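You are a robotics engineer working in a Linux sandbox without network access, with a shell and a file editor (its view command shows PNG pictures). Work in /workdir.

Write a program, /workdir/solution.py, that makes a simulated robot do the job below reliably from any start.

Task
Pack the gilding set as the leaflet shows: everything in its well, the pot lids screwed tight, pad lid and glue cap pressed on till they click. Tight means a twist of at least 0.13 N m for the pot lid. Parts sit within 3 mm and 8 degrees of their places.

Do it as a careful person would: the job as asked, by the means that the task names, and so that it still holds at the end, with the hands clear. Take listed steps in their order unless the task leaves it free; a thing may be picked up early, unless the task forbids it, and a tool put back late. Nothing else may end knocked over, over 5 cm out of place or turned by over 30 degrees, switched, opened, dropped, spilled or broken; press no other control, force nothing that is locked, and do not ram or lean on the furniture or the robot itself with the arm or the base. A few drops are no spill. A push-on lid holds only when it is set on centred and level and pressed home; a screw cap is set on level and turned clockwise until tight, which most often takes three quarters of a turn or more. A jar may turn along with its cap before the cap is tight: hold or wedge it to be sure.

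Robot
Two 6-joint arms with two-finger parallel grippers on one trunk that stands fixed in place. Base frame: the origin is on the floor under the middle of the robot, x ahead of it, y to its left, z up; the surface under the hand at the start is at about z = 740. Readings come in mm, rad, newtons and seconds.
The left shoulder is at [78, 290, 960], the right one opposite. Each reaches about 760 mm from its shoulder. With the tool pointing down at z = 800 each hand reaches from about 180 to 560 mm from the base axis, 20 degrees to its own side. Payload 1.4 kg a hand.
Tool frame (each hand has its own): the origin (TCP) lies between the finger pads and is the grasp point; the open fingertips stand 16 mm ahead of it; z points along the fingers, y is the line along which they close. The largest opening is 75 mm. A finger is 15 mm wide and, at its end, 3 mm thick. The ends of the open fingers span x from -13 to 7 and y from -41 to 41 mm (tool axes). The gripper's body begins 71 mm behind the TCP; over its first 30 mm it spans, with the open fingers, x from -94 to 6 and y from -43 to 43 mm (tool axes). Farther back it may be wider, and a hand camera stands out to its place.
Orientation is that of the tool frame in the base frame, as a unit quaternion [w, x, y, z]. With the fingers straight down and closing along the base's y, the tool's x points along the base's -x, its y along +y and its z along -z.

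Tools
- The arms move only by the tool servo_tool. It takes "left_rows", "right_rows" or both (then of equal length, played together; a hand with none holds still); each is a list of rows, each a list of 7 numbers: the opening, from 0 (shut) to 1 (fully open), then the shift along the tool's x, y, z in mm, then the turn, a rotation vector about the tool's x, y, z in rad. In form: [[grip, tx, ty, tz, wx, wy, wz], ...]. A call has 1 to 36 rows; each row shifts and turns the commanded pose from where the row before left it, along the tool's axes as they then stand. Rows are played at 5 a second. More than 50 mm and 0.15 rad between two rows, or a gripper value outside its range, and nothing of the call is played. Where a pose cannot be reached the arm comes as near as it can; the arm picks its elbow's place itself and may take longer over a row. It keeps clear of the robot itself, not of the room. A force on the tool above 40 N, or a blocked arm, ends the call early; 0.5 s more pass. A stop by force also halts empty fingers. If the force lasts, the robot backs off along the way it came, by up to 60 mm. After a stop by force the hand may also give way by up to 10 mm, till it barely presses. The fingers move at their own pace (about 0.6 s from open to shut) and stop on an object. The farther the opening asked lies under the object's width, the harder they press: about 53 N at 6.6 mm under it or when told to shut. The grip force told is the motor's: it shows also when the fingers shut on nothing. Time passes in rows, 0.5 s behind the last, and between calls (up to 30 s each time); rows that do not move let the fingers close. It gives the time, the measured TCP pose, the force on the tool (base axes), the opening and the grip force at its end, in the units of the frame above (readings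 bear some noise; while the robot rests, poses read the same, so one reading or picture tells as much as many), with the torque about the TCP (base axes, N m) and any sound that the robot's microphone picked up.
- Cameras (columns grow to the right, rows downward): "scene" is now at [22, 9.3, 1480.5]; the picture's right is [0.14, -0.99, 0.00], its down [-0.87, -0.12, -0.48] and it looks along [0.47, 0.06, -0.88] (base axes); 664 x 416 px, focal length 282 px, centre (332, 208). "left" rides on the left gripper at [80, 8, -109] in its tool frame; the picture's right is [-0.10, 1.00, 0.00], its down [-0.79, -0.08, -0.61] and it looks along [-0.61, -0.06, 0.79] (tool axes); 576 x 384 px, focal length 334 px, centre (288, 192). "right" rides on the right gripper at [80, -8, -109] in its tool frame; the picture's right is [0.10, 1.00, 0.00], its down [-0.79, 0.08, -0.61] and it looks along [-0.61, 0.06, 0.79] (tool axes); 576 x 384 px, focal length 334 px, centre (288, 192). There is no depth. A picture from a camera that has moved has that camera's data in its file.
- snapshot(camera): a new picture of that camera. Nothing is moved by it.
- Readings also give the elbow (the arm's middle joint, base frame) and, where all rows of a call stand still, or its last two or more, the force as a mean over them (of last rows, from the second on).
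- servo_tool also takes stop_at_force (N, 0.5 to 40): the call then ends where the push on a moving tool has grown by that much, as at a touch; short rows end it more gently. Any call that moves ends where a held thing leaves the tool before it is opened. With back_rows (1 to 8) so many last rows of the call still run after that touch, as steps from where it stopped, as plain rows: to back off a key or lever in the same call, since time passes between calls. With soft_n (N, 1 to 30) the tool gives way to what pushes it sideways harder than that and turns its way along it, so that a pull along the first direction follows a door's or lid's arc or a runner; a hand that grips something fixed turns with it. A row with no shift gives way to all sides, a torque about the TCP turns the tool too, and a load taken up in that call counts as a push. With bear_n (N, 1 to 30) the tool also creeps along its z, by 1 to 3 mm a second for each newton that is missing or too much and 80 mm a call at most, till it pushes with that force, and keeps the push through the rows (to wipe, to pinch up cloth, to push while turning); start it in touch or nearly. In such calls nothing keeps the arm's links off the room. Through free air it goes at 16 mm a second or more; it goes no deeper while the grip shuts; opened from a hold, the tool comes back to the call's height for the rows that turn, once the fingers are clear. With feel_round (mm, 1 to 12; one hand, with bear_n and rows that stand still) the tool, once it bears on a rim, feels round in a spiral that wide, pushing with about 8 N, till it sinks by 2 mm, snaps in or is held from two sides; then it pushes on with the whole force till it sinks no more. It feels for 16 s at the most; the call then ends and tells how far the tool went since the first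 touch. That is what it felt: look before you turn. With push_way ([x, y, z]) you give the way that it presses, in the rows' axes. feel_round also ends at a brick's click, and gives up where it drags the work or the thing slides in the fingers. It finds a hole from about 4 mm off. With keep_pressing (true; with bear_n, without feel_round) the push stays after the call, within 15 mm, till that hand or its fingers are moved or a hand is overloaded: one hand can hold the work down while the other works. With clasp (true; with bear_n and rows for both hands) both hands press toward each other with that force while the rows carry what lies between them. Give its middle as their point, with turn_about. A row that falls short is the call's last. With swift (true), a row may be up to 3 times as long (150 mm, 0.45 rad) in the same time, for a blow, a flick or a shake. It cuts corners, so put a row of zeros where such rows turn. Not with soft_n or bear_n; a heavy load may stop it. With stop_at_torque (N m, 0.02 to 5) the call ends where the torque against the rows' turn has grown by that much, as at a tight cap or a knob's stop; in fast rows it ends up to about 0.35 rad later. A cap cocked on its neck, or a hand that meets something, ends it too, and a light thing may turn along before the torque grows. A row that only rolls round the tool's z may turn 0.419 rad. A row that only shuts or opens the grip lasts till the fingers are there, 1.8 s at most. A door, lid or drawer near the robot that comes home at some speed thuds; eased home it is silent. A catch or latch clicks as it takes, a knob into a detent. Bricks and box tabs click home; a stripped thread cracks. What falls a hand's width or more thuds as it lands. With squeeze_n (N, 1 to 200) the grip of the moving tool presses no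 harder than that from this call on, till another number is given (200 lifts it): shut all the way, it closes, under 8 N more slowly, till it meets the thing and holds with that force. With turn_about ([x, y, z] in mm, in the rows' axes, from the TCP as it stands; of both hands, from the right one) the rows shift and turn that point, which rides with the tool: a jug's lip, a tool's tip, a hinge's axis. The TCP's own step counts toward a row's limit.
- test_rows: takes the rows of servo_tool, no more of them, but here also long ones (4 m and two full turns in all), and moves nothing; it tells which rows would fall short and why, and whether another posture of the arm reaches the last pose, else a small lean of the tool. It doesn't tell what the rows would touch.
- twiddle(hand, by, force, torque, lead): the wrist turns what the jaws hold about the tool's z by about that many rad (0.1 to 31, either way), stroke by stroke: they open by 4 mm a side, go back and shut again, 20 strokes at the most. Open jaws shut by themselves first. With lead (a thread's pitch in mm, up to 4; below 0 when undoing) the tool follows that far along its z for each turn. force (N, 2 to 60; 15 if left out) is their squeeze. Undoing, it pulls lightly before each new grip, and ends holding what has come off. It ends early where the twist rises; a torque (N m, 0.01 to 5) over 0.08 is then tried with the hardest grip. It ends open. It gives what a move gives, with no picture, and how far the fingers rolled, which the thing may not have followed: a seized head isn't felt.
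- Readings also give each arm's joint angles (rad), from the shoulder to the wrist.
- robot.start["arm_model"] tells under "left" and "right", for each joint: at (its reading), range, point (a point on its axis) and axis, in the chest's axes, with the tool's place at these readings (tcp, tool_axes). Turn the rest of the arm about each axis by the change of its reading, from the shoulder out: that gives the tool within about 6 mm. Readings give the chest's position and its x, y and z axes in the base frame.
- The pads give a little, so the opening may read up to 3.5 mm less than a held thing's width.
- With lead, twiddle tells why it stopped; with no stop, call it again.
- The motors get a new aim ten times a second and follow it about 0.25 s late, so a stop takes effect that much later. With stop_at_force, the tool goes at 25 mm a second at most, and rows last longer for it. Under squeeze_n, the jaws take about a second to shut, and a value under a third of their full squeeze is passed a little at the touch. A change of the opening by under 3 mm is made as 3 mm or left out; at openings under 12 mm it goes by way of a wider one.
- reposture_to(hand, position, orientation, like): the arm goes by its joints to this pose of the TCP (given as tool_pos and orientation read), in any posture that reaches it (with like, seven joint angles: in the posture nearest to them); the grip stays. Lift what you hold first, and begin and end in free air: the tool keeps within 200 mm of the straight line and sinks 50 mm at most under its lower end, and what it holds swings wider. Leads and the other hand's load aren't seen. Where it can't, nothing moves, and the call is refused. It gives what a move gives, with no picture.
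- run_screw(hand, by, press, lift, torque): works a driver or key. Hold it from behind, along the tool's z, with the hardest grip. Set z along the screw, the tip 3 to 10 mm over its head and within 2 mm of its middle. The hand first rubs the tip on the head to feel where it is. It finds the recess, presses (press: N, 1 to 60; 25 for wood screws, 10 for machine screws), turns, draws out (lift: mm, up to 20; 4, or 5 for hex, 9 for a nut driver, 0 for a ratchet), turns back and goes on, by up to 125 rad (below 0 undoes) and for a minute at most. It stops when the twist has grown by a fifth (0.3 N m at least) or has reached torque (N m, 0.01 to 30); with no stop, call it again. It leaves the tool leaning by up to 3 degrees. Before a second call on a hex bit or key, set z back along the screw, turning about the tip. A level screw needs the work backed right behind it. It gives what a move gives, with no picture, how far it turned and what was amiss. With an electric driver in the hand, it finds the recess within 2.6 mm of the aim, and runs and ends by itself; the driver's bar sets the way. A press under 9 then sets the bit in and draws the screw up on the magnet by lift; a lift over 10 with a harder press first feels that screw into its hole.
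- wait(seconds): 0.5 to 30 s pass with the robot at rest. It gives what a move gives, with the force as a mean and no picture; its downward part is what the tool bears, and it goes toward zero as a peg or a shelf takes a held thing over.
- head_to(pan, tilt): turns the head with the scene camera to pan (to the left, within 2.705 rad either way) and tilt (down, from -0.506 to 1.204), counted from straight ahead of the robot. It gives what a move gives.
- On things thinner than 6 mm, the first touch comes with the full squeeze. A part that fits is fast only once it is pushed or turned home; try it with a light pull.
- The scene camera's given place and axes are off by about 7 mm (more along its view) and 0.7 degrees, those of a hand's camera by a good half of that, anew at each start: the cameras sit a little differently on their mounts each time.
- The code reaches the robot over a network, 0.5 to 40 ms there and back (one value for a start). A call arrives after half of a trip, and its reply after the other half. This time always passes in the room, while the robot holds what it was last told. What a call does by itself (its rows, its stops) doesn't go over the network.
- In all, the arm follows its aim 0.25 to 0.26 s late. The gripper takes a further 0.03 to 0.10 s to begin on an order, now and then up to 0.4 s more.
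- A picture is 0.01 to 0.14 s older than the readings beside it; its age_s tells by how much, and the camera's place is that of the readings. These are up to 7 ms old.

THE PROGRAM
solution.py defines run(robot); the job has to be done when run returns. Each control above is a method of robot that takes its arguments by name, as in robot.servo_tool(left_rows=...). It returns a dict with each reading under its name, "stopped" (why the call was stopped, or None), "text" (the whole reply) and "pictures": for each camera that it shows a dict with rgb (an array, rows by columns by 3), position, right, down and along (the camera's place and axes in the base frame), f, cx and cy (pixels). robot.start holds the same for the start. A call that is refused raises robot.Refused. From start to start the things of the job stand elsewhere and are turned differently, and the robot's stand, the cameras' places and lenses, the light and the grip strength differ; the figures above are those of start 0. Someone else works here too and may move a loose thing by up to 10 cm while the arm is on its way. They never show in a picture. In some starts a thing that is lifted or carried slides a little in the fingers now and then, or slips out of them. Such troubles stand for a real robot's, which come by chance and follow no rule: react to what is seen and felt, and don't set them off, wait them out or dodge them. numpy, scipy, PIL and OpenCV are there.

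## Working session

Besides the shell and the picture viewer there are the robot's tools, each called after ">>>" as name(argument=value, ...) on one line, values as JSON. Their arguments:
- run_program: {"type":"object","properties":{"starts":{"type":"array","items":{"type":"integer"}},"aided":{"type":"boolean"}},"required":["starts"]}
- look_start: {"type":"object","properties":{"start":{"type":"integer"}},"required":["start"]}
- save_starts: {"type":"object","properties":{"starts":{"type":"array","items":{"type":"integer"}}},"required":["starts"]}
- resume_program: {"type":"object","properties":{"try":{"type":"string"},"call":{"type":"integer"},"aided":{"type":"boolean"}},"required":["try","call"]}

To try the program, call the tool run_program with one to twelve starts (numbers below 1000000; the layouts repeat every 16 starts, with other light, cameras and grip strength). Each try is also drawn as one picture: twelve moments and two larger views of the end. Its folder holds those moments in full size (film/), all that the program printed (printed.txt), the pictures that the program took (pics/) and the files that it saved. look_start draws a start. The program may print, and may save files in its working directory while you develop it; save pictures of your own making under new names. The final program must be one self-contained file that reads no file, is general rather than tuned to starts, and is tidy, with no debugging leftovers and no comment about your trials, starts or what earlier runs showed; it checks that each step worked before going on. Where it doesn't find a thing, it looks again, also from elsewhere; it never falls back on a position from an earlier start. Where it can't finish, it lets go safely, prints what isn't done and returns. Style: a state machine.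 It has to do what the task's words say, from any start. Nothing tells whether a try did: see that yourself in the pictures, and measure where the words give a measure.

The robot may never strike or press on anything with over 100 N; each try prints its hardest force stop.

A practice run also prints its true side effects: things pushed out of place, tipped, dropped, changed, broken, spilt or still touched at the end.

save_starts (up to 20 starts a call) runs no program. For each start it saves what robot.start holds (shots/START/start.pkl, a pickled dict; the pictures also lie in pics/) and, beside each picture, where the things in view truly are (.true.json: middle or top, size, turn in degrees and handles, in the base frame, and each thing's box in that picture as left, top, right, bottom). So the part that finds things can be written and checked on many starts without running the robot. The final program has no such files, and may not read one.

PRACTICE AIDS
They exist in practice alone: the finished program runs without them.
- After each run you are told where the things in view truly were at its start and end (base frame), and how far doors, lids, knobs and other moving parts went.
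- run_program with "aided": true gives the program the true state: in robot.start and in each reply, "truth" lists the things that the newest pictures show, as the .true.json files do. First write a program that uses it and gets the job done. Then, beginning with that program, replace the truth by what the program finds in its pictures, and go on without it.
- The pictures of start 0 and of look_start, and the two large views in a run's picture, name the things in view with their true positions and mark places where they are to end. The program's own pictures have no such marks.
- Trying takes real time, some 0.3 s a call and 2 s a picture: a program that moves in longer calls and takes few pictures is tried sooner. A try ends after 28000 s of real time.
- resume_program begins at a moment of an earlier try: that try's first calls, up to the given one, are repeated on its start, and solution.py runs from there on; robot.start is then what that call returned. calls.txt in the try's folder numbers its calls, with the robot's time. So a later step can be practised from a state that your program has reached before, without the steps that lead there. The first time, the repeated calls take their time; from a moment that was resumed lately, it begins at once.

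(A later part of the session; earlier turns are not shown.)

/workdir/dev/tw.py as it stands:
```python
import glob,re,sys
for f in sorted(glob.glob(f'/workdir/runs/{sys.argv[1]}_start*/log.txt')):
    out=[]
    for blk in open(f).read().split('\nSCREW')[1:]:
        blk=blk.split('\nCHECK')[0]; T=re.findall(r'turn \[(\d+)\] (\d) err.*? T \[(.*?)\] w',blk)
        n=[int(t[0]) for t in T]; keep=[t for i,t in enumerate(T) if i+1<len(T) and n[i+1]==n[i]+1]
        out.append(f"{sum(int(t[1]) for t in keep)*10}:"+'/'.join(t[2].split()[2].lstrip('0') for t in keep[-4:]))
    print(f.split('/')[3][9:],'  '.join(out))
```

>>> run_program(starts=[203,212,343,336,399,390,391,318,342,388,322,338], aided=true)

```text
start 203: the program ran to its end; ended at 1628 s after 966 calls; force stops 0; side effects: none; picture: runs/043_start203/film.png
truly, at the start (base frame, mm): magenta flake pot middle [407.0, 496.0, 755.0], turned -110.0 degrees; gold flake pot middle [371.0, 360.0, 766.0], turned -162.0 degrees; blue flake pot middle [493.0, 303.0, 766.0], turned -27.0 degrees; green flake pot middle [551.0, 435.0, 766.0], turned 178.0 degrees; set sponge middle [279.0, 71.0, 763.0], turned 156.0 degrees; set sponge middle [290.0, -217.0, 763.0], turned -8.0 degrees; felt glue pad middle [413.0, -325.0, 749.0], turned -78.0 degrees; new star stamp middle [357.0, -234.0, 772.0], turned -20.0 degrees; new heart stamp middle [404.0, -252.0, 772.0], turned -146.0 degrees; tacky glue dropper middle [541.0, 141.0, 781.0], turned -77.0 degrees; stubby dusting brush middle [346.0, -151.0, 782.0], turned -48.0 degrees; pot lid middle [340.0, 433.0, 756.0], turned -37.0 degrees; pot lid middle [493.0, 457.0, 756.0], turned 125.0 degrees; pot lid middle [265.0, 195.0,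 756.0], turned -137.0 degrees; pot lid middle [207.0, 345.0, 745.0], turned 71.0 degrees; glue pad lid middle [445.0, -179.0, 757.0], turned 115.0 degrees
truly, at the end (base frame, mm): magenta flake pot middle [472.0, 202.0, 771.0], turned 178.0 degrees; gold flake pot middle [472.0, 134.0, 771.0], turned 88.0 degrees; blue flake pot middle [471.0, 66.0, 771.0], turned 178.0 degrees; green flake pot middle [471.0, -2.0, 771.0], turned 88.0 degrees; set sponge middle [397.0, 221.0, 768.0], turned 90.0 degrees; set sponge middle [396.0, 188.0, 768.0], turned 90.0 degrees; felt glue pad middle [397.0, 143.0, 772.0], turned 0.0 degrees; new star stamp middle [397.0, 97.0, 777.0], turned -90.0 degrees; new heart stamp middle [397.0, 57.0, 777.0], turned -90.0 degrees; tacky glue dropper middle [397.0, 18.0, 786.0], turned -121.0 degrees; stubby dusting brush middle [396.0, -23.0, 788.0], turned -92.0 degrees; pot lid middle [471.0, -2.0, 782.0], turned -23.0 degrees; pot lid middle [472.0, 133.0, 782.0], turned -27.0 degrees; pot lid middle [472.0, 202.0, 782.0], turned 101.0 degrees; pot lid middle [471.0, 66.0, 782.0], turned -127.0 degrees; glue pad lid middle [397.0, 143.0, 779.0], turned -90.0 degrees

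start 212: the program ran to its end; ended at 1960 s after 1113 calls; force stops 0; side effects: none; picture: runs/043_start212/film.png
truly, at the start (base frame, mm): magenta flake pot middle [244.0, 346.0, 766.0], turned -84.0 degrees; gold flake pot middle [357.0, 400.0, 766.0], turned -90.0 degrees; blue flake pot middle [419.0, 450.0, 766.0], turned 32.0 degrees; green flake pot middle [212.0, 166.0, 758.0], turned 164.0 degrees; set sponge middle [523.0, -94.0, 763.0], turned -73.0 degrees; set sponge middle [297.0, -165.0, 763.0], turned -90.0 degrees; felt glue pad middle [308.0, 137.0, 760.0], turned 164.0 degrees; new star stamp middle [312.0, -255.0, 772.0], turned -21.0 degrees; new heart stamp middle [431.0, -213.0, 772.0], turned -17.0 degrees; tacky glue dropper middle [584.0, -216.0, 770.0], turned 162.0 degrees; stubby dusting brush middle [443.0, -316.0, 771.0], turned 112.0 degrees; pot lid middle [282.0, 400.0, 756.0], turned -90.0 degrees; pot lid middle [269.0, 259.0, 756.0], turned 101.0 degrees; pot lid middle [314.0, 485.0, 752.0], turned -39.0 degrees; glue pad lid middle [454.0, -161.0, 757.0], turned 77.0 degrees; dropper cap middle [532.0, -145.0, 759.0], turned -71.0 degrees
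truly, at the end (base frame, mm): magenta flake pot middle [472.0, 202.0, 771.0], turned -92.0 degrees; gold flake pot middle [472.0, 134.0, 771.0], turned 88.0 degrees; blue flake pot middle [472.0, 66.0, 771.0], turned -92.0 degrees; green flake pot middle [472.0, -2.0, 771.0], turned 178.0 degrees; set sponge middle [397.0, 222.0, 768.0], turned 90.0 degrees; set sponge middle [397.0, 188.0, 768.0], turned 90.0 degrees; felt glue pad middle [397.0, 143.0, 772.0], turned 0.0 degrees; new star stamp middle [397.0, 97.0, 777.0], turned -90.0 degrees; new heart stamp middle [398.0, 57.0, 777.0], turned -90.0 degrees; tacky glue dropper middle [398.0, 17.0, 786.0], turned 132.0 degrees; stubby dusting brush middle [397.0, -22.0, 788.0], turned 22.0 degrees; pot lid middle [472.0, 134.0, 782.0], turned 126.0 degrees; pot lid middle [472.0, 202.0, 782.0], turned -22.0 degrees; pot lid middle [472.0, 66.0, 782.0], turned 6.0 degrees; pot lid middle [472.0, -2.0, 782.0], turned 64.0 degrees; glue pad lid middle [397.0, 143.0, 779.0], turned 90.0 degrees

start 343: the program ran to its end; ended at 1694 s after 1037 calls; force stops 0; side effects: none; picture: runs/043_start343/film.png
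truly, at the start (base frame, mm): magenta flake pot middle [456.0, 492.0, 760.0], turned -80.0 degrees; gold flake pot middle [457.0, 400.0, 766.0], turned -90.0 degrees; blue flake pot middle [687.0, 440.0, 755.0], turned -150.0 degrees; set sponge middle [529.0, -319.0, 752.0], turned -145.0 degrees; set sponge middle [397.0, -165.0, 763.0], turned -90.0 degrees; felt glue pad middle [357.0, 0.0, 760.0], turned -7.0 degrees; new star stamp middle [426.0, -253.0, 772.0], turned 148.0 degrees; new heart stamp middle [497.0, -235.0, 772.0], turned -90.0 degrees; tacky glue dropper middle [675.0, -109.0, 770.0], turned 177.0 degrees; stubby dusting brush middle [439.0, -81.0, 782.0], turned -1.0 degrees; pot lid middle [395.0, 419.0, 756.0], turned 108.0 degrees; pot lid middle [331.0, 92.0, 752.0], turned 129.0 degrees; pot lid middle [648.0, 194.0, 756.0], turned -73.0 degrees; pot lid middle [358.0, 211.0, 756.0], turned -129.0 degrees; glue pad lid middle [547.0, -185.0, 757.0], turned -3.0 degrees; gilding set project board middle [497.0, 100.0, 748.0], turned -90.0 degrees
truly, at the end (base frame, mm): gold flake pot middle [571.0, 134.0, 771.0], turned -92.0 degrees; blue flake pot middle [571.0, 66.0, 771.0], turned 178.0 degrees; green flake pot middle [571.0, -3.0, 771.0], turned 0.0 degrees; set sponge middle [497.0, 188.0, 768.0], turned -90.0 degrees; set sponge middle [497.0, 221.0, 768.0], turned -90.0 degrees; felt glue pad middle [496.0, 143.0, 772.0], turned 0.0 degrees; new star stamp middle [497.0, 97.0, 777.0], turned -90.0 degrees; new heart stamp middle [497.0, 57.0, 777.0], turned -90.0 degrees; tacky glue dropper middle [496.0, 18.0, 786.0], turned 160.0 degrees; stubby dusting brush middle [496.0, -22.0, 788.0], turned -31.0 degrees; pot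 lid middle [571.0, -3.0, 782.0], turned -87.0 degrees; pot lid middle [571.0, 66.0, 782.0], turned 129.0 degrees; pot lid middle [572.0, 202.0, 782.0], turned 135.0 degrees; pot lid middle [571.0, 134.0, 782.0], turned -161.0 degrees; glue pad lid middle [496.0, 143.0, 779.0], turned 180.0 degrees; dropper cap middle [496.0, 18.0, 809.0], turned 65.0 degrees

start 336: the program ran to its end; ended at 1614 s after 939 calls; force stops 0; side effects: none; picture: runs/043_start336/film.png
truly, at the start (base frame, mm): magenta flake pot middle [598.0, 124.0, 766.0], turned -96.0 degrees; gold flake pot middle [398.0, 407.0, 766.0], turned 132.0 degrees; blue flake pot middle [422.0, 301.0, 766.0], turned -143.0 degrees; green flake pot middle [308.0, 442.0, 760.0], turned 102.0 degrees; set sponge middle [547.0, -198.0, 763.0], turned -128.0 degrees; set sponge middle [326.0, -236.0, 763.0], turned 66.0 degrees; felt glue pad middle [280.0, -93.0, 757.0], turned -145.0 degrees; new star stamp middle [402.0, -303.0, 772.0], turned 57.0 degrees; new heart stamp middle [474.0, -274.0, 772.0], turned -1.0 degrees; tacky glue dropper middle [320.0, -342.0, 770.0], turned -133.0 degrees; stubby dusting brush middle [362.0, -62.0, 782.0], turned -108.0 degrees; pot lid middle [332.0, 350.0, 756.0], turned -90.0 degrees; pot lid middle [356.0, 74.0, 756.0], turned 113.0 degrees; pot lid middle [357.0, 261.0, 756.0], turned -108.0 degrees; pot lid middle [507.0, 480.0, 745.0], turned -99.0 degrees; glue pad lid middle [447.0, -230.0, 757.0], turned -90.0 degrees
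truly, at the end (base frame, mm): magenta flake pot middle [522.0, 152.0, 771.0], turned 178.0 degrees; gold flake pot middle [521.0, 84.0, 771.0], turned 177.0 degrees; blue flake pot middle [522.0, 16.0, 771.0], turned -90.0 degrees; green flake pot middle [521.0, -52.0, 771.0], turned -2.0 degrees; set sponge middle [447.0, 172.0, 768.0], turned 90.0 degrees; set sponge middle [446.0, 138.0, 768.0], turned -90.0 degrees; felt glue pad middle [446.0, 93.0, 772.0], turned 90.0 degrees; new star stamp middle [446.0, 47.0, 777.0], turned -90.0 degrees; new heart stamp middle [446.0, 9.0, 777.0], turned -90.0 degrees; tacky glue dropper middle [446.0, -31.0, 786.0], turned 3.0 degrees; stubby dusting brush middle [446.0, -72.0, 788.0], turned -153.0 degrees; pot lid middle [522.0, 16.0, 782.0], turned 166.0 degrees; pot lid middle [522.0, 152.0, 782.0], turned 36.0 degrees; pot lid middle [521.0, 84.0, 782.0], turned -21.0 degrees; pot lid middle [521.0, -52.0, 782.0], turned -11.0 degrees; dropper cap middle [446.0, -31.0, 809.0], turned 89.0 degrees

start 399: the program ran to its end; ended at 1529 s after 915 calls; force stops 0; side effects: none; picture: runs/043_start399/film.png
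truly, at the start (base frame, mm): magenta flake pot middle [547.0, 41.0, 766.0], turned -63.0 degrees; gold flake pot middle [373.0, 296.0, 766.0], turned -74.0 degrees; blue flake pot middle [243.0, 215.0, 766.0], turned -105.0 degrees; green flake pot middle [538.0, 393.0, 760.0], turned 155.0 degrees; set sponge middle [297.0, -96.0, 763.0], turned -172.0 degrees; set sponge middle [366.0, -289.0, 763.0], turned -106.0 degrees; felt glue pad middle [557.0, -87.0, 759.0], turned 67.0 degrees; new star stamp middle [308.0, -308.0, 772.0], turned 171.0 degrees; new heart stamp middle [397.0, -335.0, 772.0], turned -90.0 degrees; tacky glue dropper middle [219.0, -90.0, 770.0], turned 100.0 degrees; stubby dusting brush middle [417.0, -403.0, 771.0], turned -97.0 degrees; pot lid middle [294.0, 301.0, 756.0], turned 28.0 degrees; pot lid middle [342.0, 180.0, 756.0], turned -87.0 degrees; pot lid middle [236.0, 157.0, 754.0], turned 76.0 degrees; pot lid middle [412.0, 382.0, 752.0], turned -2.0 degrees; glue pad lid middle [447.0, -262.0, 757.0], turned -89.0 degrees
truly, at the end (base frame, mm): magenta flake pot middle [472.0, 102.0, 771.0], turned -92.0 degrees; gold flake pot middle [472.0, 34.0, 771.0], turned -92.0 degrees; blue flake pot middle [472.0, -34.0, 771.0], turned -92.0 degrees; green flake pot middle [472.0, -102.0, 771.0], turned 88.0 degrees; set sponge middle [398.0, 121.0, 768.0], turned -90.0 degrees; set sponge middle [398.0, 87.0, 768.0], turned -90.0 degrees; felt glue pad middle [397.0, 44.0, 772.0], turned 90.0 degrees; new star stamp middle [398.0, -3.0, 777.0], turned -90.0 degrees; new heart stamp middle [398.0, -42.0, 777.0], turned -90.0 degrees; tacky glue dropper middle [397.0, -83.0, 786.0], turned -136.0 degrees; stubby dusting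 brush middle [397.0, -123.0, 788.0], turned 143.0 degrees; pot lid middle [472.0, -34.0, 782.0], turned -80.0 degrees; pot lid middle [472.0, 102.0, 782.0], turned -14.0 degrees; pot lid middle [472.0, 34.0, 782.0], turned 59.0 degrees; pot lid middle [472.0, -102.0, 782.0], turned 94.0 degrees; glue pad lid middle [397.0, 44.0, 779.0], turned -89.0 degrees

start 390: the program ran to its end; ended at 1465 s after 895 calls; force stops 0; side effects: none; picture: runs/043_start390/film.png
truly, at the start (base frame, mm): magenta flake pot middle [222.0, 298.0, 760.0], turned -176.0 degrees; gold flake pot middle [359.0, 441.0, 766.0], turned -70.0 degrees; blue flake pot middle [456.0, 490.0, 761.0], turned 145.0 degrees; green flake pot middle [297.0, 102.0, 766.0], turned 175.0 degrees; set sponge middle [280.0, -322.0, 752.0], turned 118.0 degrees; set sponge middle [337.0, -176.0, 763.0], turned -114.0 degrees; felt glue pad middle [534.0, -101.0, 760.0], turned 86.0 degrees; new star stamp middle [329.0, -247.0, 772.0], turned 109.0 degrees; new heart stamp middle [447.0, -255.0, 772.0], turned -58.0 degrees; tacky glue dropper middle [535.0, 159.0, 781.0], turned -77.0 degrees; stubby dusting brush middle [467.0, -332.0, 771.0], turned -116.0 degrees; pot lid middle [282.0, 400.0, 756.0], turned -90.0 degrees; pot lid middle [418.0, 372.0, 756.0], turned -161.0 degrees; pot lid middle [222.0, 389.0, 745.0], turned -97.0 degrees; pot lid middle [556.0, 325.0, 755.0], turned 43.0 degrees; glue pad lid middle [457.0, -192.0, 757.0], turned -123.0 degrees
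truly, at the end (base frame, mm): magenta flake pot middle [471.0, 203.0, 771.0], turned -91.0 degrees; gold flake pot middle [472.0, 135.0, 771.0], turned 178.0 degrees; blue flake pot middle [472.0, 67.0, 771.0], turned -2.0 degrees; green flake pot middle [472.0, -1.0, 771.0], turned -93.0 degrees; set sponge middle [397.0, 189.0, 768.0], turned -90.0 degrees; set sponge middle [397.0, 222.0, 768.0], turned -90.0 degrees; felt glue pad middle [397.0, 145.0, 772.0], turned 90.0 degrees; new star stamp middle [396.0, 99.0, 777.0], turned -90.0 degrees; new heart stamp middle [397.0, 58.0, 777.0], turned -90.0 degrees; tacky glue dropper middle [397.0, 18.0, 786.0], turned 162.0 degrees; stubby dusting brush middle [397.0, -21.0, 788.0], turned -176.0 degrees; pot lid middle [472.0, 67.0, 782.0], turned -167.0 degrees; pot lid middle [472.0, 135.0, 782.0], turned -58.0 degrees; pot lid middle [472.0, -1.0, 782.0], turned -114.0 degrees; pot lid middle [471.0, 203.0, 782.0], turned -143.0 degrees; dropper cap middle [397.0, 18.0, 809.0], turned 134.0 degrees

start 391: the program ran to its end; ended at 1747 s after 1030 calls; force stops 0; side effects: none; picture: runs/043_start391/film.png
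truly, at the start (base frame, mm): magenta flake pot middle [456.0, 492.0, 760.0], turned -80.0 degrees; gold flake pot middle [457.0, 400.0, 766.0], turned -90.0 degrees; green flake pot middle [599.0, 388.0, 766.0], turned 53.0 degrees; set sponge middle [529.0, -319.0, 752.0], turned -145.0 degrees; set sponge middle [397.0, -165.0, 763.0], turned -90.0 degrees; felt glue pad middle [357.0, 0.0, 760.0], turned -7.0 degrees; new star stamp middle [426.0, -253.0, 772.0], turned 148.0 degrees; new heart stamp middle [497.0, -235.0, 772.0], turned -90.0 degrees; tacky glue dropper middle [675.0, -109.0, 770.0], turned 177.0 degrees; stubby dusting brush middle [439.0, -81.0, 782.0], turned -1.0 degrees; pot lid middle [395.0, 419.0, 756.0], turned 108.0 degrees; pot lid middle [331.0, 92.0, 752.0], turned 129.0 degrees; pot lid middle [648.0, 194.0, 756.0], turned -73.0 degrees; pot lid middle [358.0, 211.0, 756.0], turned -129.0 degrees; glue pad lid middle [547.0, -185.0, 757.0], turned -3.0 degrees; gilding set project board middle [497.0, 100.0, 748.0], turned -90.0 degrees
truly, at the end (base frame, mm): magenta flake pot middle [572.0, 202.0, 771.0], turned 178.0 degrees; gold flake pot middle [572.0, 134.0, 771.0], turned -92.0 degrees; blue flake pot middle [572.0, 66.0, 771.0], turned 178.0 degrees; green flake pot middle [572.0, -2.0, 771.0], turned -2.0 degrees; set sponge middle [497.0, 187.0, 768.0], turned -90.0 degrees; set sponge middle [497.0, 221.0, 768.0], turned -90.0 degrees; felt glue pad middle [496.0, 145.0, 772.0], turned 0.0 degrees; new star stamp middle [497.0, 98.0, 777.0], turned -90.0 degrees; new heart stamp middle [496.0, 58.0, 777.0], turned -90.0 degrees; tacky glue dropper middle [497.0, 17.0, 786.0], turned 159.0 degrees; stubby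 dusting brush middle [496.0, -21.0, 788.0], turned -30.0 degrees; pot lid middle [572.0, -2.0, 782.0], turned -120.0 degrees; pot lid middle [572.0, 66.0, 782.0], turned 145.0 degrees; pot lid middle [572.0, 202.0, 782.0], turned 133.0 degrees; pot lid middle [572.0, 134.0, 782.0], turned -161.0 degrees; glue pad lid middle [496.0, 145.0, 779.0], turned 90.0 degrees

start 318: the program ran to its end; ended at 1535 s after 862 calls; force stops 0; side effects: none; picture: runs/043_start318/film.png
truly, at the start (base frame, mm): magenta flake pot middle [565.0, 94.0, 762.0], turned 28.0 degrees; gold flake pot middle [367.0, 339.0, 766.0], turned 27.0 degrees; blue flake pot middle [249.0, 385.0, 762.0], turned 49.0 degrees; green flake pot middle [247.0, 29.0, 766.0], turned -55.0 degrees; set sponge middle [548.0, -214.0, 763.0], turned -144.0 degrees; set sponge middle [297.0, -265.0, 763.0], turned -90.0 degrees; felt glue pad middle [455.0, -246.0, 760.0], turned 59.0 degrees; new star stamp middle [356.0, -341.0, 772.0], turned -134.0 degrees; new heart stamp middle [422.0, -346.0, 772.0], turned 141.0 degrees; tacky glue dropper middle [544.0, 36.0, 781.0], turned -79.0 degrees; stubby dusting brush middle [549.0, -388.0, 771.0], turned 76.0 degrees; pot lid middle [282.0, 300.0, 756.0], turned -90.0 degrees; pot lid middle [235.0, 205.0, 754.0], turned -111.0 degrees; pot lid middle [545.0, 186.0, 756.0], turned 105.0 degrees; glue pad lid middle [397.0, -280.0, 757.0], turned -90.0 degrees; dropper cap middle [320.0, -146.0, 759.0], turned -46.0 degrees
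truly, at the end (base frame, mm): magenta flake pot middle [472.0, 102.0, 771.0], turned -2.0 degrees; gold flake pot middle [472.0, 34.0, 771.0], turned -93.0 degrees; blue flake pot middle [472.0, -34.0, 771.0], turned 88.0 degrees; green flake pot middle [472.0, -102.0, 771.0], turned -2.0 degrees; set sponge middle [397.0, 122.0, 768.0], turned -90.0 degrees; set sponge middle [396.0, 89.0, 768.0], turned 90.0 degrees; felt glue pad middle [397.0, 44.0, 772.0], turned 90.0 degrees; new star stamp middle [397.0, -1.0, 777.0], turned -90.0 degrees; new heart stamp middle [397.0, -41.0, 777.0], turned -91.0 degrees; tacky glue dropper middle [396.0, -82.0, 786.0], turned -138.0 degrees; stubby dusting brush middle [396.0, -122.0, 788.0], turned -90.0 degrees; pot lid middle [472.0, -102.0, 782.0], turned 48.0 degrees; pot lid middle [472.0, -34.0, 782.0], turned 105.0 degrees; pot lid middle [472.0, 34.0, 782.0], turned 61.0 degrees; pot lid middle [472.0, 102.0, 782.0], turned -167.0 degrees; dropper cap middle [396.0, -82.0, 809.0], turned 75.0 degrees

start 342: the program ran to its end; ended at 1839 s after 1097 calls; force stops 0; side effects: none; picture: runs/043_start342/film.png
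truly, at the start (base frame, mm): magenta flake pot middle [222.0, 298.0, 760.0], turned -176.0 degrees; gold flake pot middle [359.0, 441.0, 766.0], turned -70.0 degrees; blue flake pot middle [456.0, 490.0, 761.0], turned 145.0 degrees; green flake pot middle [297.0, 102.0, 766.0], turned 175.0 degrees; set sponge middle [280.0, -322.0, 752.0], turned 118.0 degrees; set sponge middle [337.0, -176.0, 763.0], turned -114.0 degrees; felt glue pad middle [534.0, -101.0, 760.0], turned 86.0 degrees; new star stamp middle [329.0, -247.0, 772.0], turned 109.0 degrees; new heart stamp middle [447.0, -255.0, 772.0], turned -58.0 degrees; tacky glue dropper middle [535.0, 159.0, 781.0], turned -77.0 degrees; stubby dusting brush middle [467.0, -332.0, 771.0], turned -116.0 degrees; pot lid middle [282.0, 400.0, 756.0], turned -90.0 degrees; pot lid middle [418.0, 372.0, 756.0], turned -161.0 degrees; pot lid middle [222.0, 389.0, 745.0], turned -97.0 degrees; pot lid middle [556.0, 325.0, 755.0], turned 43.0 degrees; glue pad lid middle [457.0, -192.0, 757.0], turned -123.0 degrees
truly, at the end (base frame, mm): magenta flake pot middle [471.0, 202.0, 771.0], turned -90.0 degrees; gold flake pot middle [472.0, 135.0, 771.0], turned 178.0 degrees; blue flake pot middle [472.0, 67.0, 771.0], turned -2.0 degrees; green flake pot middle [472.0, -1.0, 771.0], turned -92.0 degrees; set sponge middle [396.0, 189.0, 768.0], turned -90.0 degrees; set sponge middle [397.0, 222.0, 768.0], turned -90.0 degrees; felt glue pad middle [398.0, 144.0, 772.0], turned -180.0 degrees; new star stamp middle [396.0, 99.0, 777.0], turned -90.0 degrees; new heart stamp middle [397.0, 59.0, 777.0], turned -91.0 degrees; tacky glue dropper middle [396.0, 18.0, 786.0], turned 163.0 degrees; stubby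 dusting brush middle [396.0, -21.0, 788.0], turned -161.0 degrees; pot lid middle [472.0, 67.0, 782.0], turned -166.0 degrees; pot lid middle [472.0, 135.0, 782.0], turned -87.0 degrees; pot lid middle [472.0, -1.0, 782.0], turned -114.0 degrees; pot lid middle [471.0, 202.0, 782.0], turned -143.0 degrees; glue pad lid middle [398.0, 144.0, 779.0], turned -1.0 degrees

start 388: the program ran to its end; ended at 1662 s after 1012 calls; force stops 0; side effects: none; picture: runs/043_start388/film.png
truly, at the start (base frame, mm): magenta flake pot middle [244.0, 346.0, 766.0], turned -84.0 degrees; gold flake pot middle [357.0, 400.0, 766.0], turned -90.0 degrees; blue flake pot middle [419.0, 450.0, 766.0], turned 32.0 degrees; green flake pot middle [212.0, 166.0, 758.0], turned 164.0 degrees; set sponge middle [523.0, -94.0, 763.0], turned -73.0 degrees; set sponge middle [297.0, -165.0, 763.0], turned -90.0 degrees; felt glue pad middle [308.0, 137.0, 760.0], turned 164.0 degrees; new star stamp middle [312.0, -255.0, 772.0], turned -21.0 degrees; new heart stamp middle [431.0, -213.0, 772.0], turned -17.0 degrees; tacky glue dropper middle [584.0, -216.0, 770.0], turned 162.0 degrees; stubby dusting brush middle [443.0, -316.0, 771.0], turned 112.0 degrees; pot lid middle [282.0, 400.0, 756.0], turned -90.0 degrees; pot lid middle [269.0, 259.0, 756.0], turned 101.0 degrees; pot lid middle [682.0, 406.0, 745.0], turned 159.0 degrees; pot lid middle [314.0, 485.0, 752.0], turned -39.0 degrees; glue pad lid middle [454.0, -161.0, 757.0], turned 77.0 degrees
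truly, at the end (base frame, mm): magenta flake pot middle [471.0, 202.0, 771.0], turned -91.0 degrees; gold flake pot middle [472.0, 134.0, 771.0], turned 178.0 degrees; blue flake pot middle [472.0, 66.0, 771.0], turned -92.0 degrees; green flake pot middle [472.0, -2.0, 771.0], turned 178.0 degrees; set sponge middle [397.0, 221.0, 768.0], turned 90.0 degrees; set sponge middle [397.0, 187.0, 768.0], turned -90.0 degrees; felt glue pad middle [398.0, 143.0, 772.0], turned 90.0 degrees; new star stamp middle [396.0, 97.0, 777.0], turned -90.0 degrees; new heart stamp middle [396.0, 58.0, 777.0], turned -90.0 degrees; tacky glue dropper middle [398.0, 17.0, 786.0], turned 132.0 degrees; stubby dusting brush middle [398.0, -22.0, 788.0], turned 127.0 degrees; pot lid middle [472.0, 134.0, 782.0], turned 44.0 degrees; pot lid middle [471.0, 202.0, 782.0], turned -21.0 degrees; pot lid middle [472.0, 66.0, 782.0], turned -25.0 degrees; pot lid middle [472.0, -2.0, 782.0], turned 62.0 degrees; dropper cap middle [398.0, 17.0, 809.0], turned 132.0 degrees

start 322: the program ran to its end; ended at 1488 s after 908 calls; force stops 0; side effects: none; picture: runs/043_start322/film.png
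truly, at the start (base frame, mm): magenta flake pot middle [267.0, 374.0, 755.0], turned -12.0 degrees; gold flake pot middle [426.0, 411.0, 766.0], turned -52.0 degrees; blue flake pot middle [626.0, 421.0, 755.0], turned 94.0 degrees; green flake pot middle [335.0, 179.0, 766.0], turned 8.0 degrees; set sponge middle [264.0, -271.0, 752.0], turned 170.0 degrees; set sponge middle [335.0, -238.0, 763.0], turned 8.0 degrees; felt glue pad middle [631.0, -215.0, 749.0], turned 125.0 degrees; new star stamp middle [394.0, -252.0, 772.0], turned 150.0 degrees; new heart stamp middle [466.0, -240.0, 772.0], turned 59.0 degrees; tacky glue dropper middle [615.0, -22.0, 770.0], turned 146.0 degrees; stubby dusting brush middle [460.0, -326.0, 771.0], turned -121.0 degrees; pot lid middle [345.0, 394.0, 756.0], turned -167.0 degrees; pot lid middle [599.0, 216.0, 756.0], turned 157.0 degrees; pot lid middle [419.0, 309.0, 756.0], turned -69.0 degrees; pot lid middle [410.0, 496.0, 745.0], turned -111.0 degrees; glue pad lid middle [464.0, -170.0, 757.0], turned 158.0 degrees
truly, at the end (base frame, mm): magenta flake pot middle [522.0, 202.0, 771.0], turned 178.0 degrees; gold flake pot middle [521.0, 134.0, 771.0], turned -2.0 degrees; blue flake pot middle [522.0, 66.0, 771.0], turned -2.0 degrees; green flake pot middle [522.0, -2.0, 771.0], turned 87.0 degrees; set sponge middle [446.0, 188.0, 768.0], turned -90.0 degrees; set sponge middle [447.0, 221.0, 768.0], turned 90.0 degrees; felt glue pad middle [446.0, 143.0, 772.0], turned -180.0 degrees; new star stamp middle [446.0, 97.0, 777.0], turned -90.0 degrees; new heart stamp middle [446.0, 57.0, 777.0], turned -90.0 degrees; tacky glue dropper middle [447.0, 17.0, 786.0], turned 116.0 degrees; stubby dusting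 brush middle [447.0, -23.0, 788.0], turned -179.0 degrees; pot lid middle [522.0, 66.0, 782.0], turned 101.0 degrees; pot lid middle [522.0, 202.0, 782.0], turned -55.0 degrees; pot lid middle [521.0, 134.0, 782.0], turned -40.0 degrees; pot lid middle [522.0, -2.0, 782.0], turned 37.0 degrees; glue pad lid middle [446.0, 143.0, 779.0], turned -180.0 degrees

start 338: the program ran to its end; ended at 1461 s after 904 calls; force stops 0; side effects: none; picture: runs/043_start338/film.png
truly, at the start (base frame, mm): magenta flake pot middle [267.0, 374.0, 755.0], turned -12.0 degrees; gold flake pot middle [426.0, 411.0, 766.0], turned -52.0 degrees; blue flake pot middle [626.0, 421.0, 755.0], turned 94.0 degrees; green flake pot middle [335.0, 179.0, 766.0], turned 8.0 degrees; set sponge middle [264.0, -271.0, 752.0], turned 170.0 degrees; set sponge middle [335.0, -238.0, 763.0], turned 8.0 degrees; felt glue pad middle [631.0, -215.0, 749.0], turned 125.0 degrees; new star stamp middle [394.0, -252.0, 772.0], turned 150.0 degrees; new heart stamp middle [466.0, -240.0, 772.0], turned 59.0 degrees; tacky glue dropper middle [615.0, -22.0, 770.0], turned 146.0 degrees; stubby dusting brush middle [460.0, -326.0, 771.0], turned -121.0 degrees; pot lid middle [345.0, 394.0, 756.0], turned -167.0 degrees; pot lid middle [599.0, 216.0, 756.0], turned 157.0 degrees; pot lid middle [419.0, 309.0, 756.0], turned -69.0 degrees; pot lid middle [410.0, 496.0, 745.0], turned -111.0 degrees; glue pad lid middle [464.0, -170.0, 757.0], turned 158.0 degrees
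truly, at the end (base frame, mm): magenta flake pot middle [522.0, 202.0, 771.0], turned 178.0 degrees; gold flake pot middle [522.0, 134.0, 771.0], turned 88.0 degrees; blue flake pot middle [522.0, 66.0, 771.0], turned -2.0 degrees; green flake pot middle [522.0, -2.0, 771.0], turned -92.0 degrees; set sponge middle [447.0, 188.0, 768.0], turned -90.0 degrees; set sponge middle [448.0, 221.0, 768.0], turned 90.0 degrees; felt glue pad middle [448.0, 143.0, 772.0], turned 180.0 degrees; new star stamp middle [447.0, 98.0, 777.0], turned -90.0 degrees; new heart stamp middle [447.0, 57.0, 777.0], turned -90.0 degrees; tacky glue dropper middle [448.0, 17.0, 786.0], turned 116.0 degrees; stubby dusting brush middle [448.0, -23.0, 788.0], turned -136.0 degrees; pot lid middle [522.0, 66.0, 782.0], turned 41.0 degrees; pot lid middle [522.0, 202.0, 782.0], turned -25.0 degrees; pot lid middle [522.0, 134.0, 782.0], turned -147.0 degrees; pot lid middle [522.0, -2.0, 782.0], turned 22.0 degrees; glue pad lid middle [448.0, 143.0, 779.0], turned -1.0 degrees
```

```bash
for d in /workdir/runs/043_start*; do echo "== $d snaps $(grep -c 'heard.*snap' $d/log.txt) body $(grep -c "robot's body" $d/log.txt) thuds $(grep -c 'thud\|crack' $d/log.txt)"; grep -n '^!!' $d/log.txt | cut -c1-200; done; cd /workdir/dev; ./py tw.py 043 | cut -c1-220; ls /workdir/runs | tail -20 | tr '\n' ' '; df -h /workdir | tail -1
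```

```text
== /workdir/runs/043_start203 snaps 2 body 0 thuds 0
== /workdir/runs/043_start212 snaps 2 body 0 thuds 0
389:!! pad lid onto the pad: it is not between the fingers
== /workdir/runs/043_start318 snaps 2 body 0 thuds 0
== /workdir/runs/043_start322 snaps 2 body 0 thuds 0
== /workdir/runs/043_start336 snaps 2 body 0 thuds 0
== /workdir/runs/043_start338 snaps 2 body 0 thuds 0
402:!! star into its well: it is not between the fingers
== /workdir/runs/043_start342 snaps 2 body 0 thuds 0
428:!! INSERT: the star does not go in
494:!! INSERT: the star does not go in
== /workdir/runs/043_start343 snaps 2 body 0 thuds 0
176:!! SCREW: the lid is not between the fingers
== /workdir/runs/043_start388 snaps 2 body 0 thuds 0
395:!! sponge into its well: it is not where it was
== /workdir/runs/043_start390 snaps 2 body 0 thuds 0
== /workdir/runs/043_start391 snaps 2 body 0 thuds 0
== /workdir/runs/043_start399 snaps 2 body 0 thuds 0
455:!! dropper into its well: it is not between the fingers
203 470:.07/.26/.25/.54  490:.24/.56/.27/.49  460:.02/.06/.25/.48  490:.27/.63/.28/.61
212 480:.16/.26/.49/.43  470:.07/.24/.26/.45  480:.29/.25/.27/.48  480:.18/.21/.47/.48
318 480:.19/.25/.52/.49  480:.2/.21/.5/.45  470:.05/.23/.25/.83  470:.09/.21/.26/.58
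322 480:.2/.22/.54/.72  480:.2/.24/.61/.63  470:.08/.22/.24/.57  470:.1/.25/.39/.56
336 480:.25/.24/.26/.47  480:.2/.24/.4/.48  480:.19/.25/.56/.38  480:.31/.4/.32/.52
338 480:.26/.2/.34/.49  480:.2/.25/.48/.63  480:.18/.23/.67/.39  480:.19/.24/.48/.45
342 470:.06/.25/.28/.57  480:.23/.21/.26/.53  470:.08/.23/.21/.48  470:.07/.28/.23/.38
343 490:.04/.14/.42/.55  470:.08/.24/.21/.44  20:.4/.49  490:.32/.53/.28/.44  490:.22/.33/.63/.56
388 480:.18/.17/.45/.39  490:.26/.47/.26/.53  480:.2/.26/.38/.46  480:.28/.3/.39/.4
390 470:.09/.21/.22/.53  470:.06/.26/.27/.45  470:.06/.22/.25/.5  480:.03/.08/.56/.66
391 470:.03/.23/.23/.53  480:.2/.26/.47/.48  480:.2/.3/.51/.74  480:.16/.21/.53/.6
399 480:.2/.25/.45/.4  490:.27/.34/.55/.49  490:.26/.47/.31/.58  480:.18/.27/.55/.45
036_start206 036_start207 036_start208 036_start209 036_start210 036_start211 036_start212 037_start212 043_start203 043_start212 043_start318 043_start322 043_start336 043_start338 043_start342 043_start343 043_start388 043_start390 043_start391 043_start399 /dev/vda        252G   43G   39G  53% /
```

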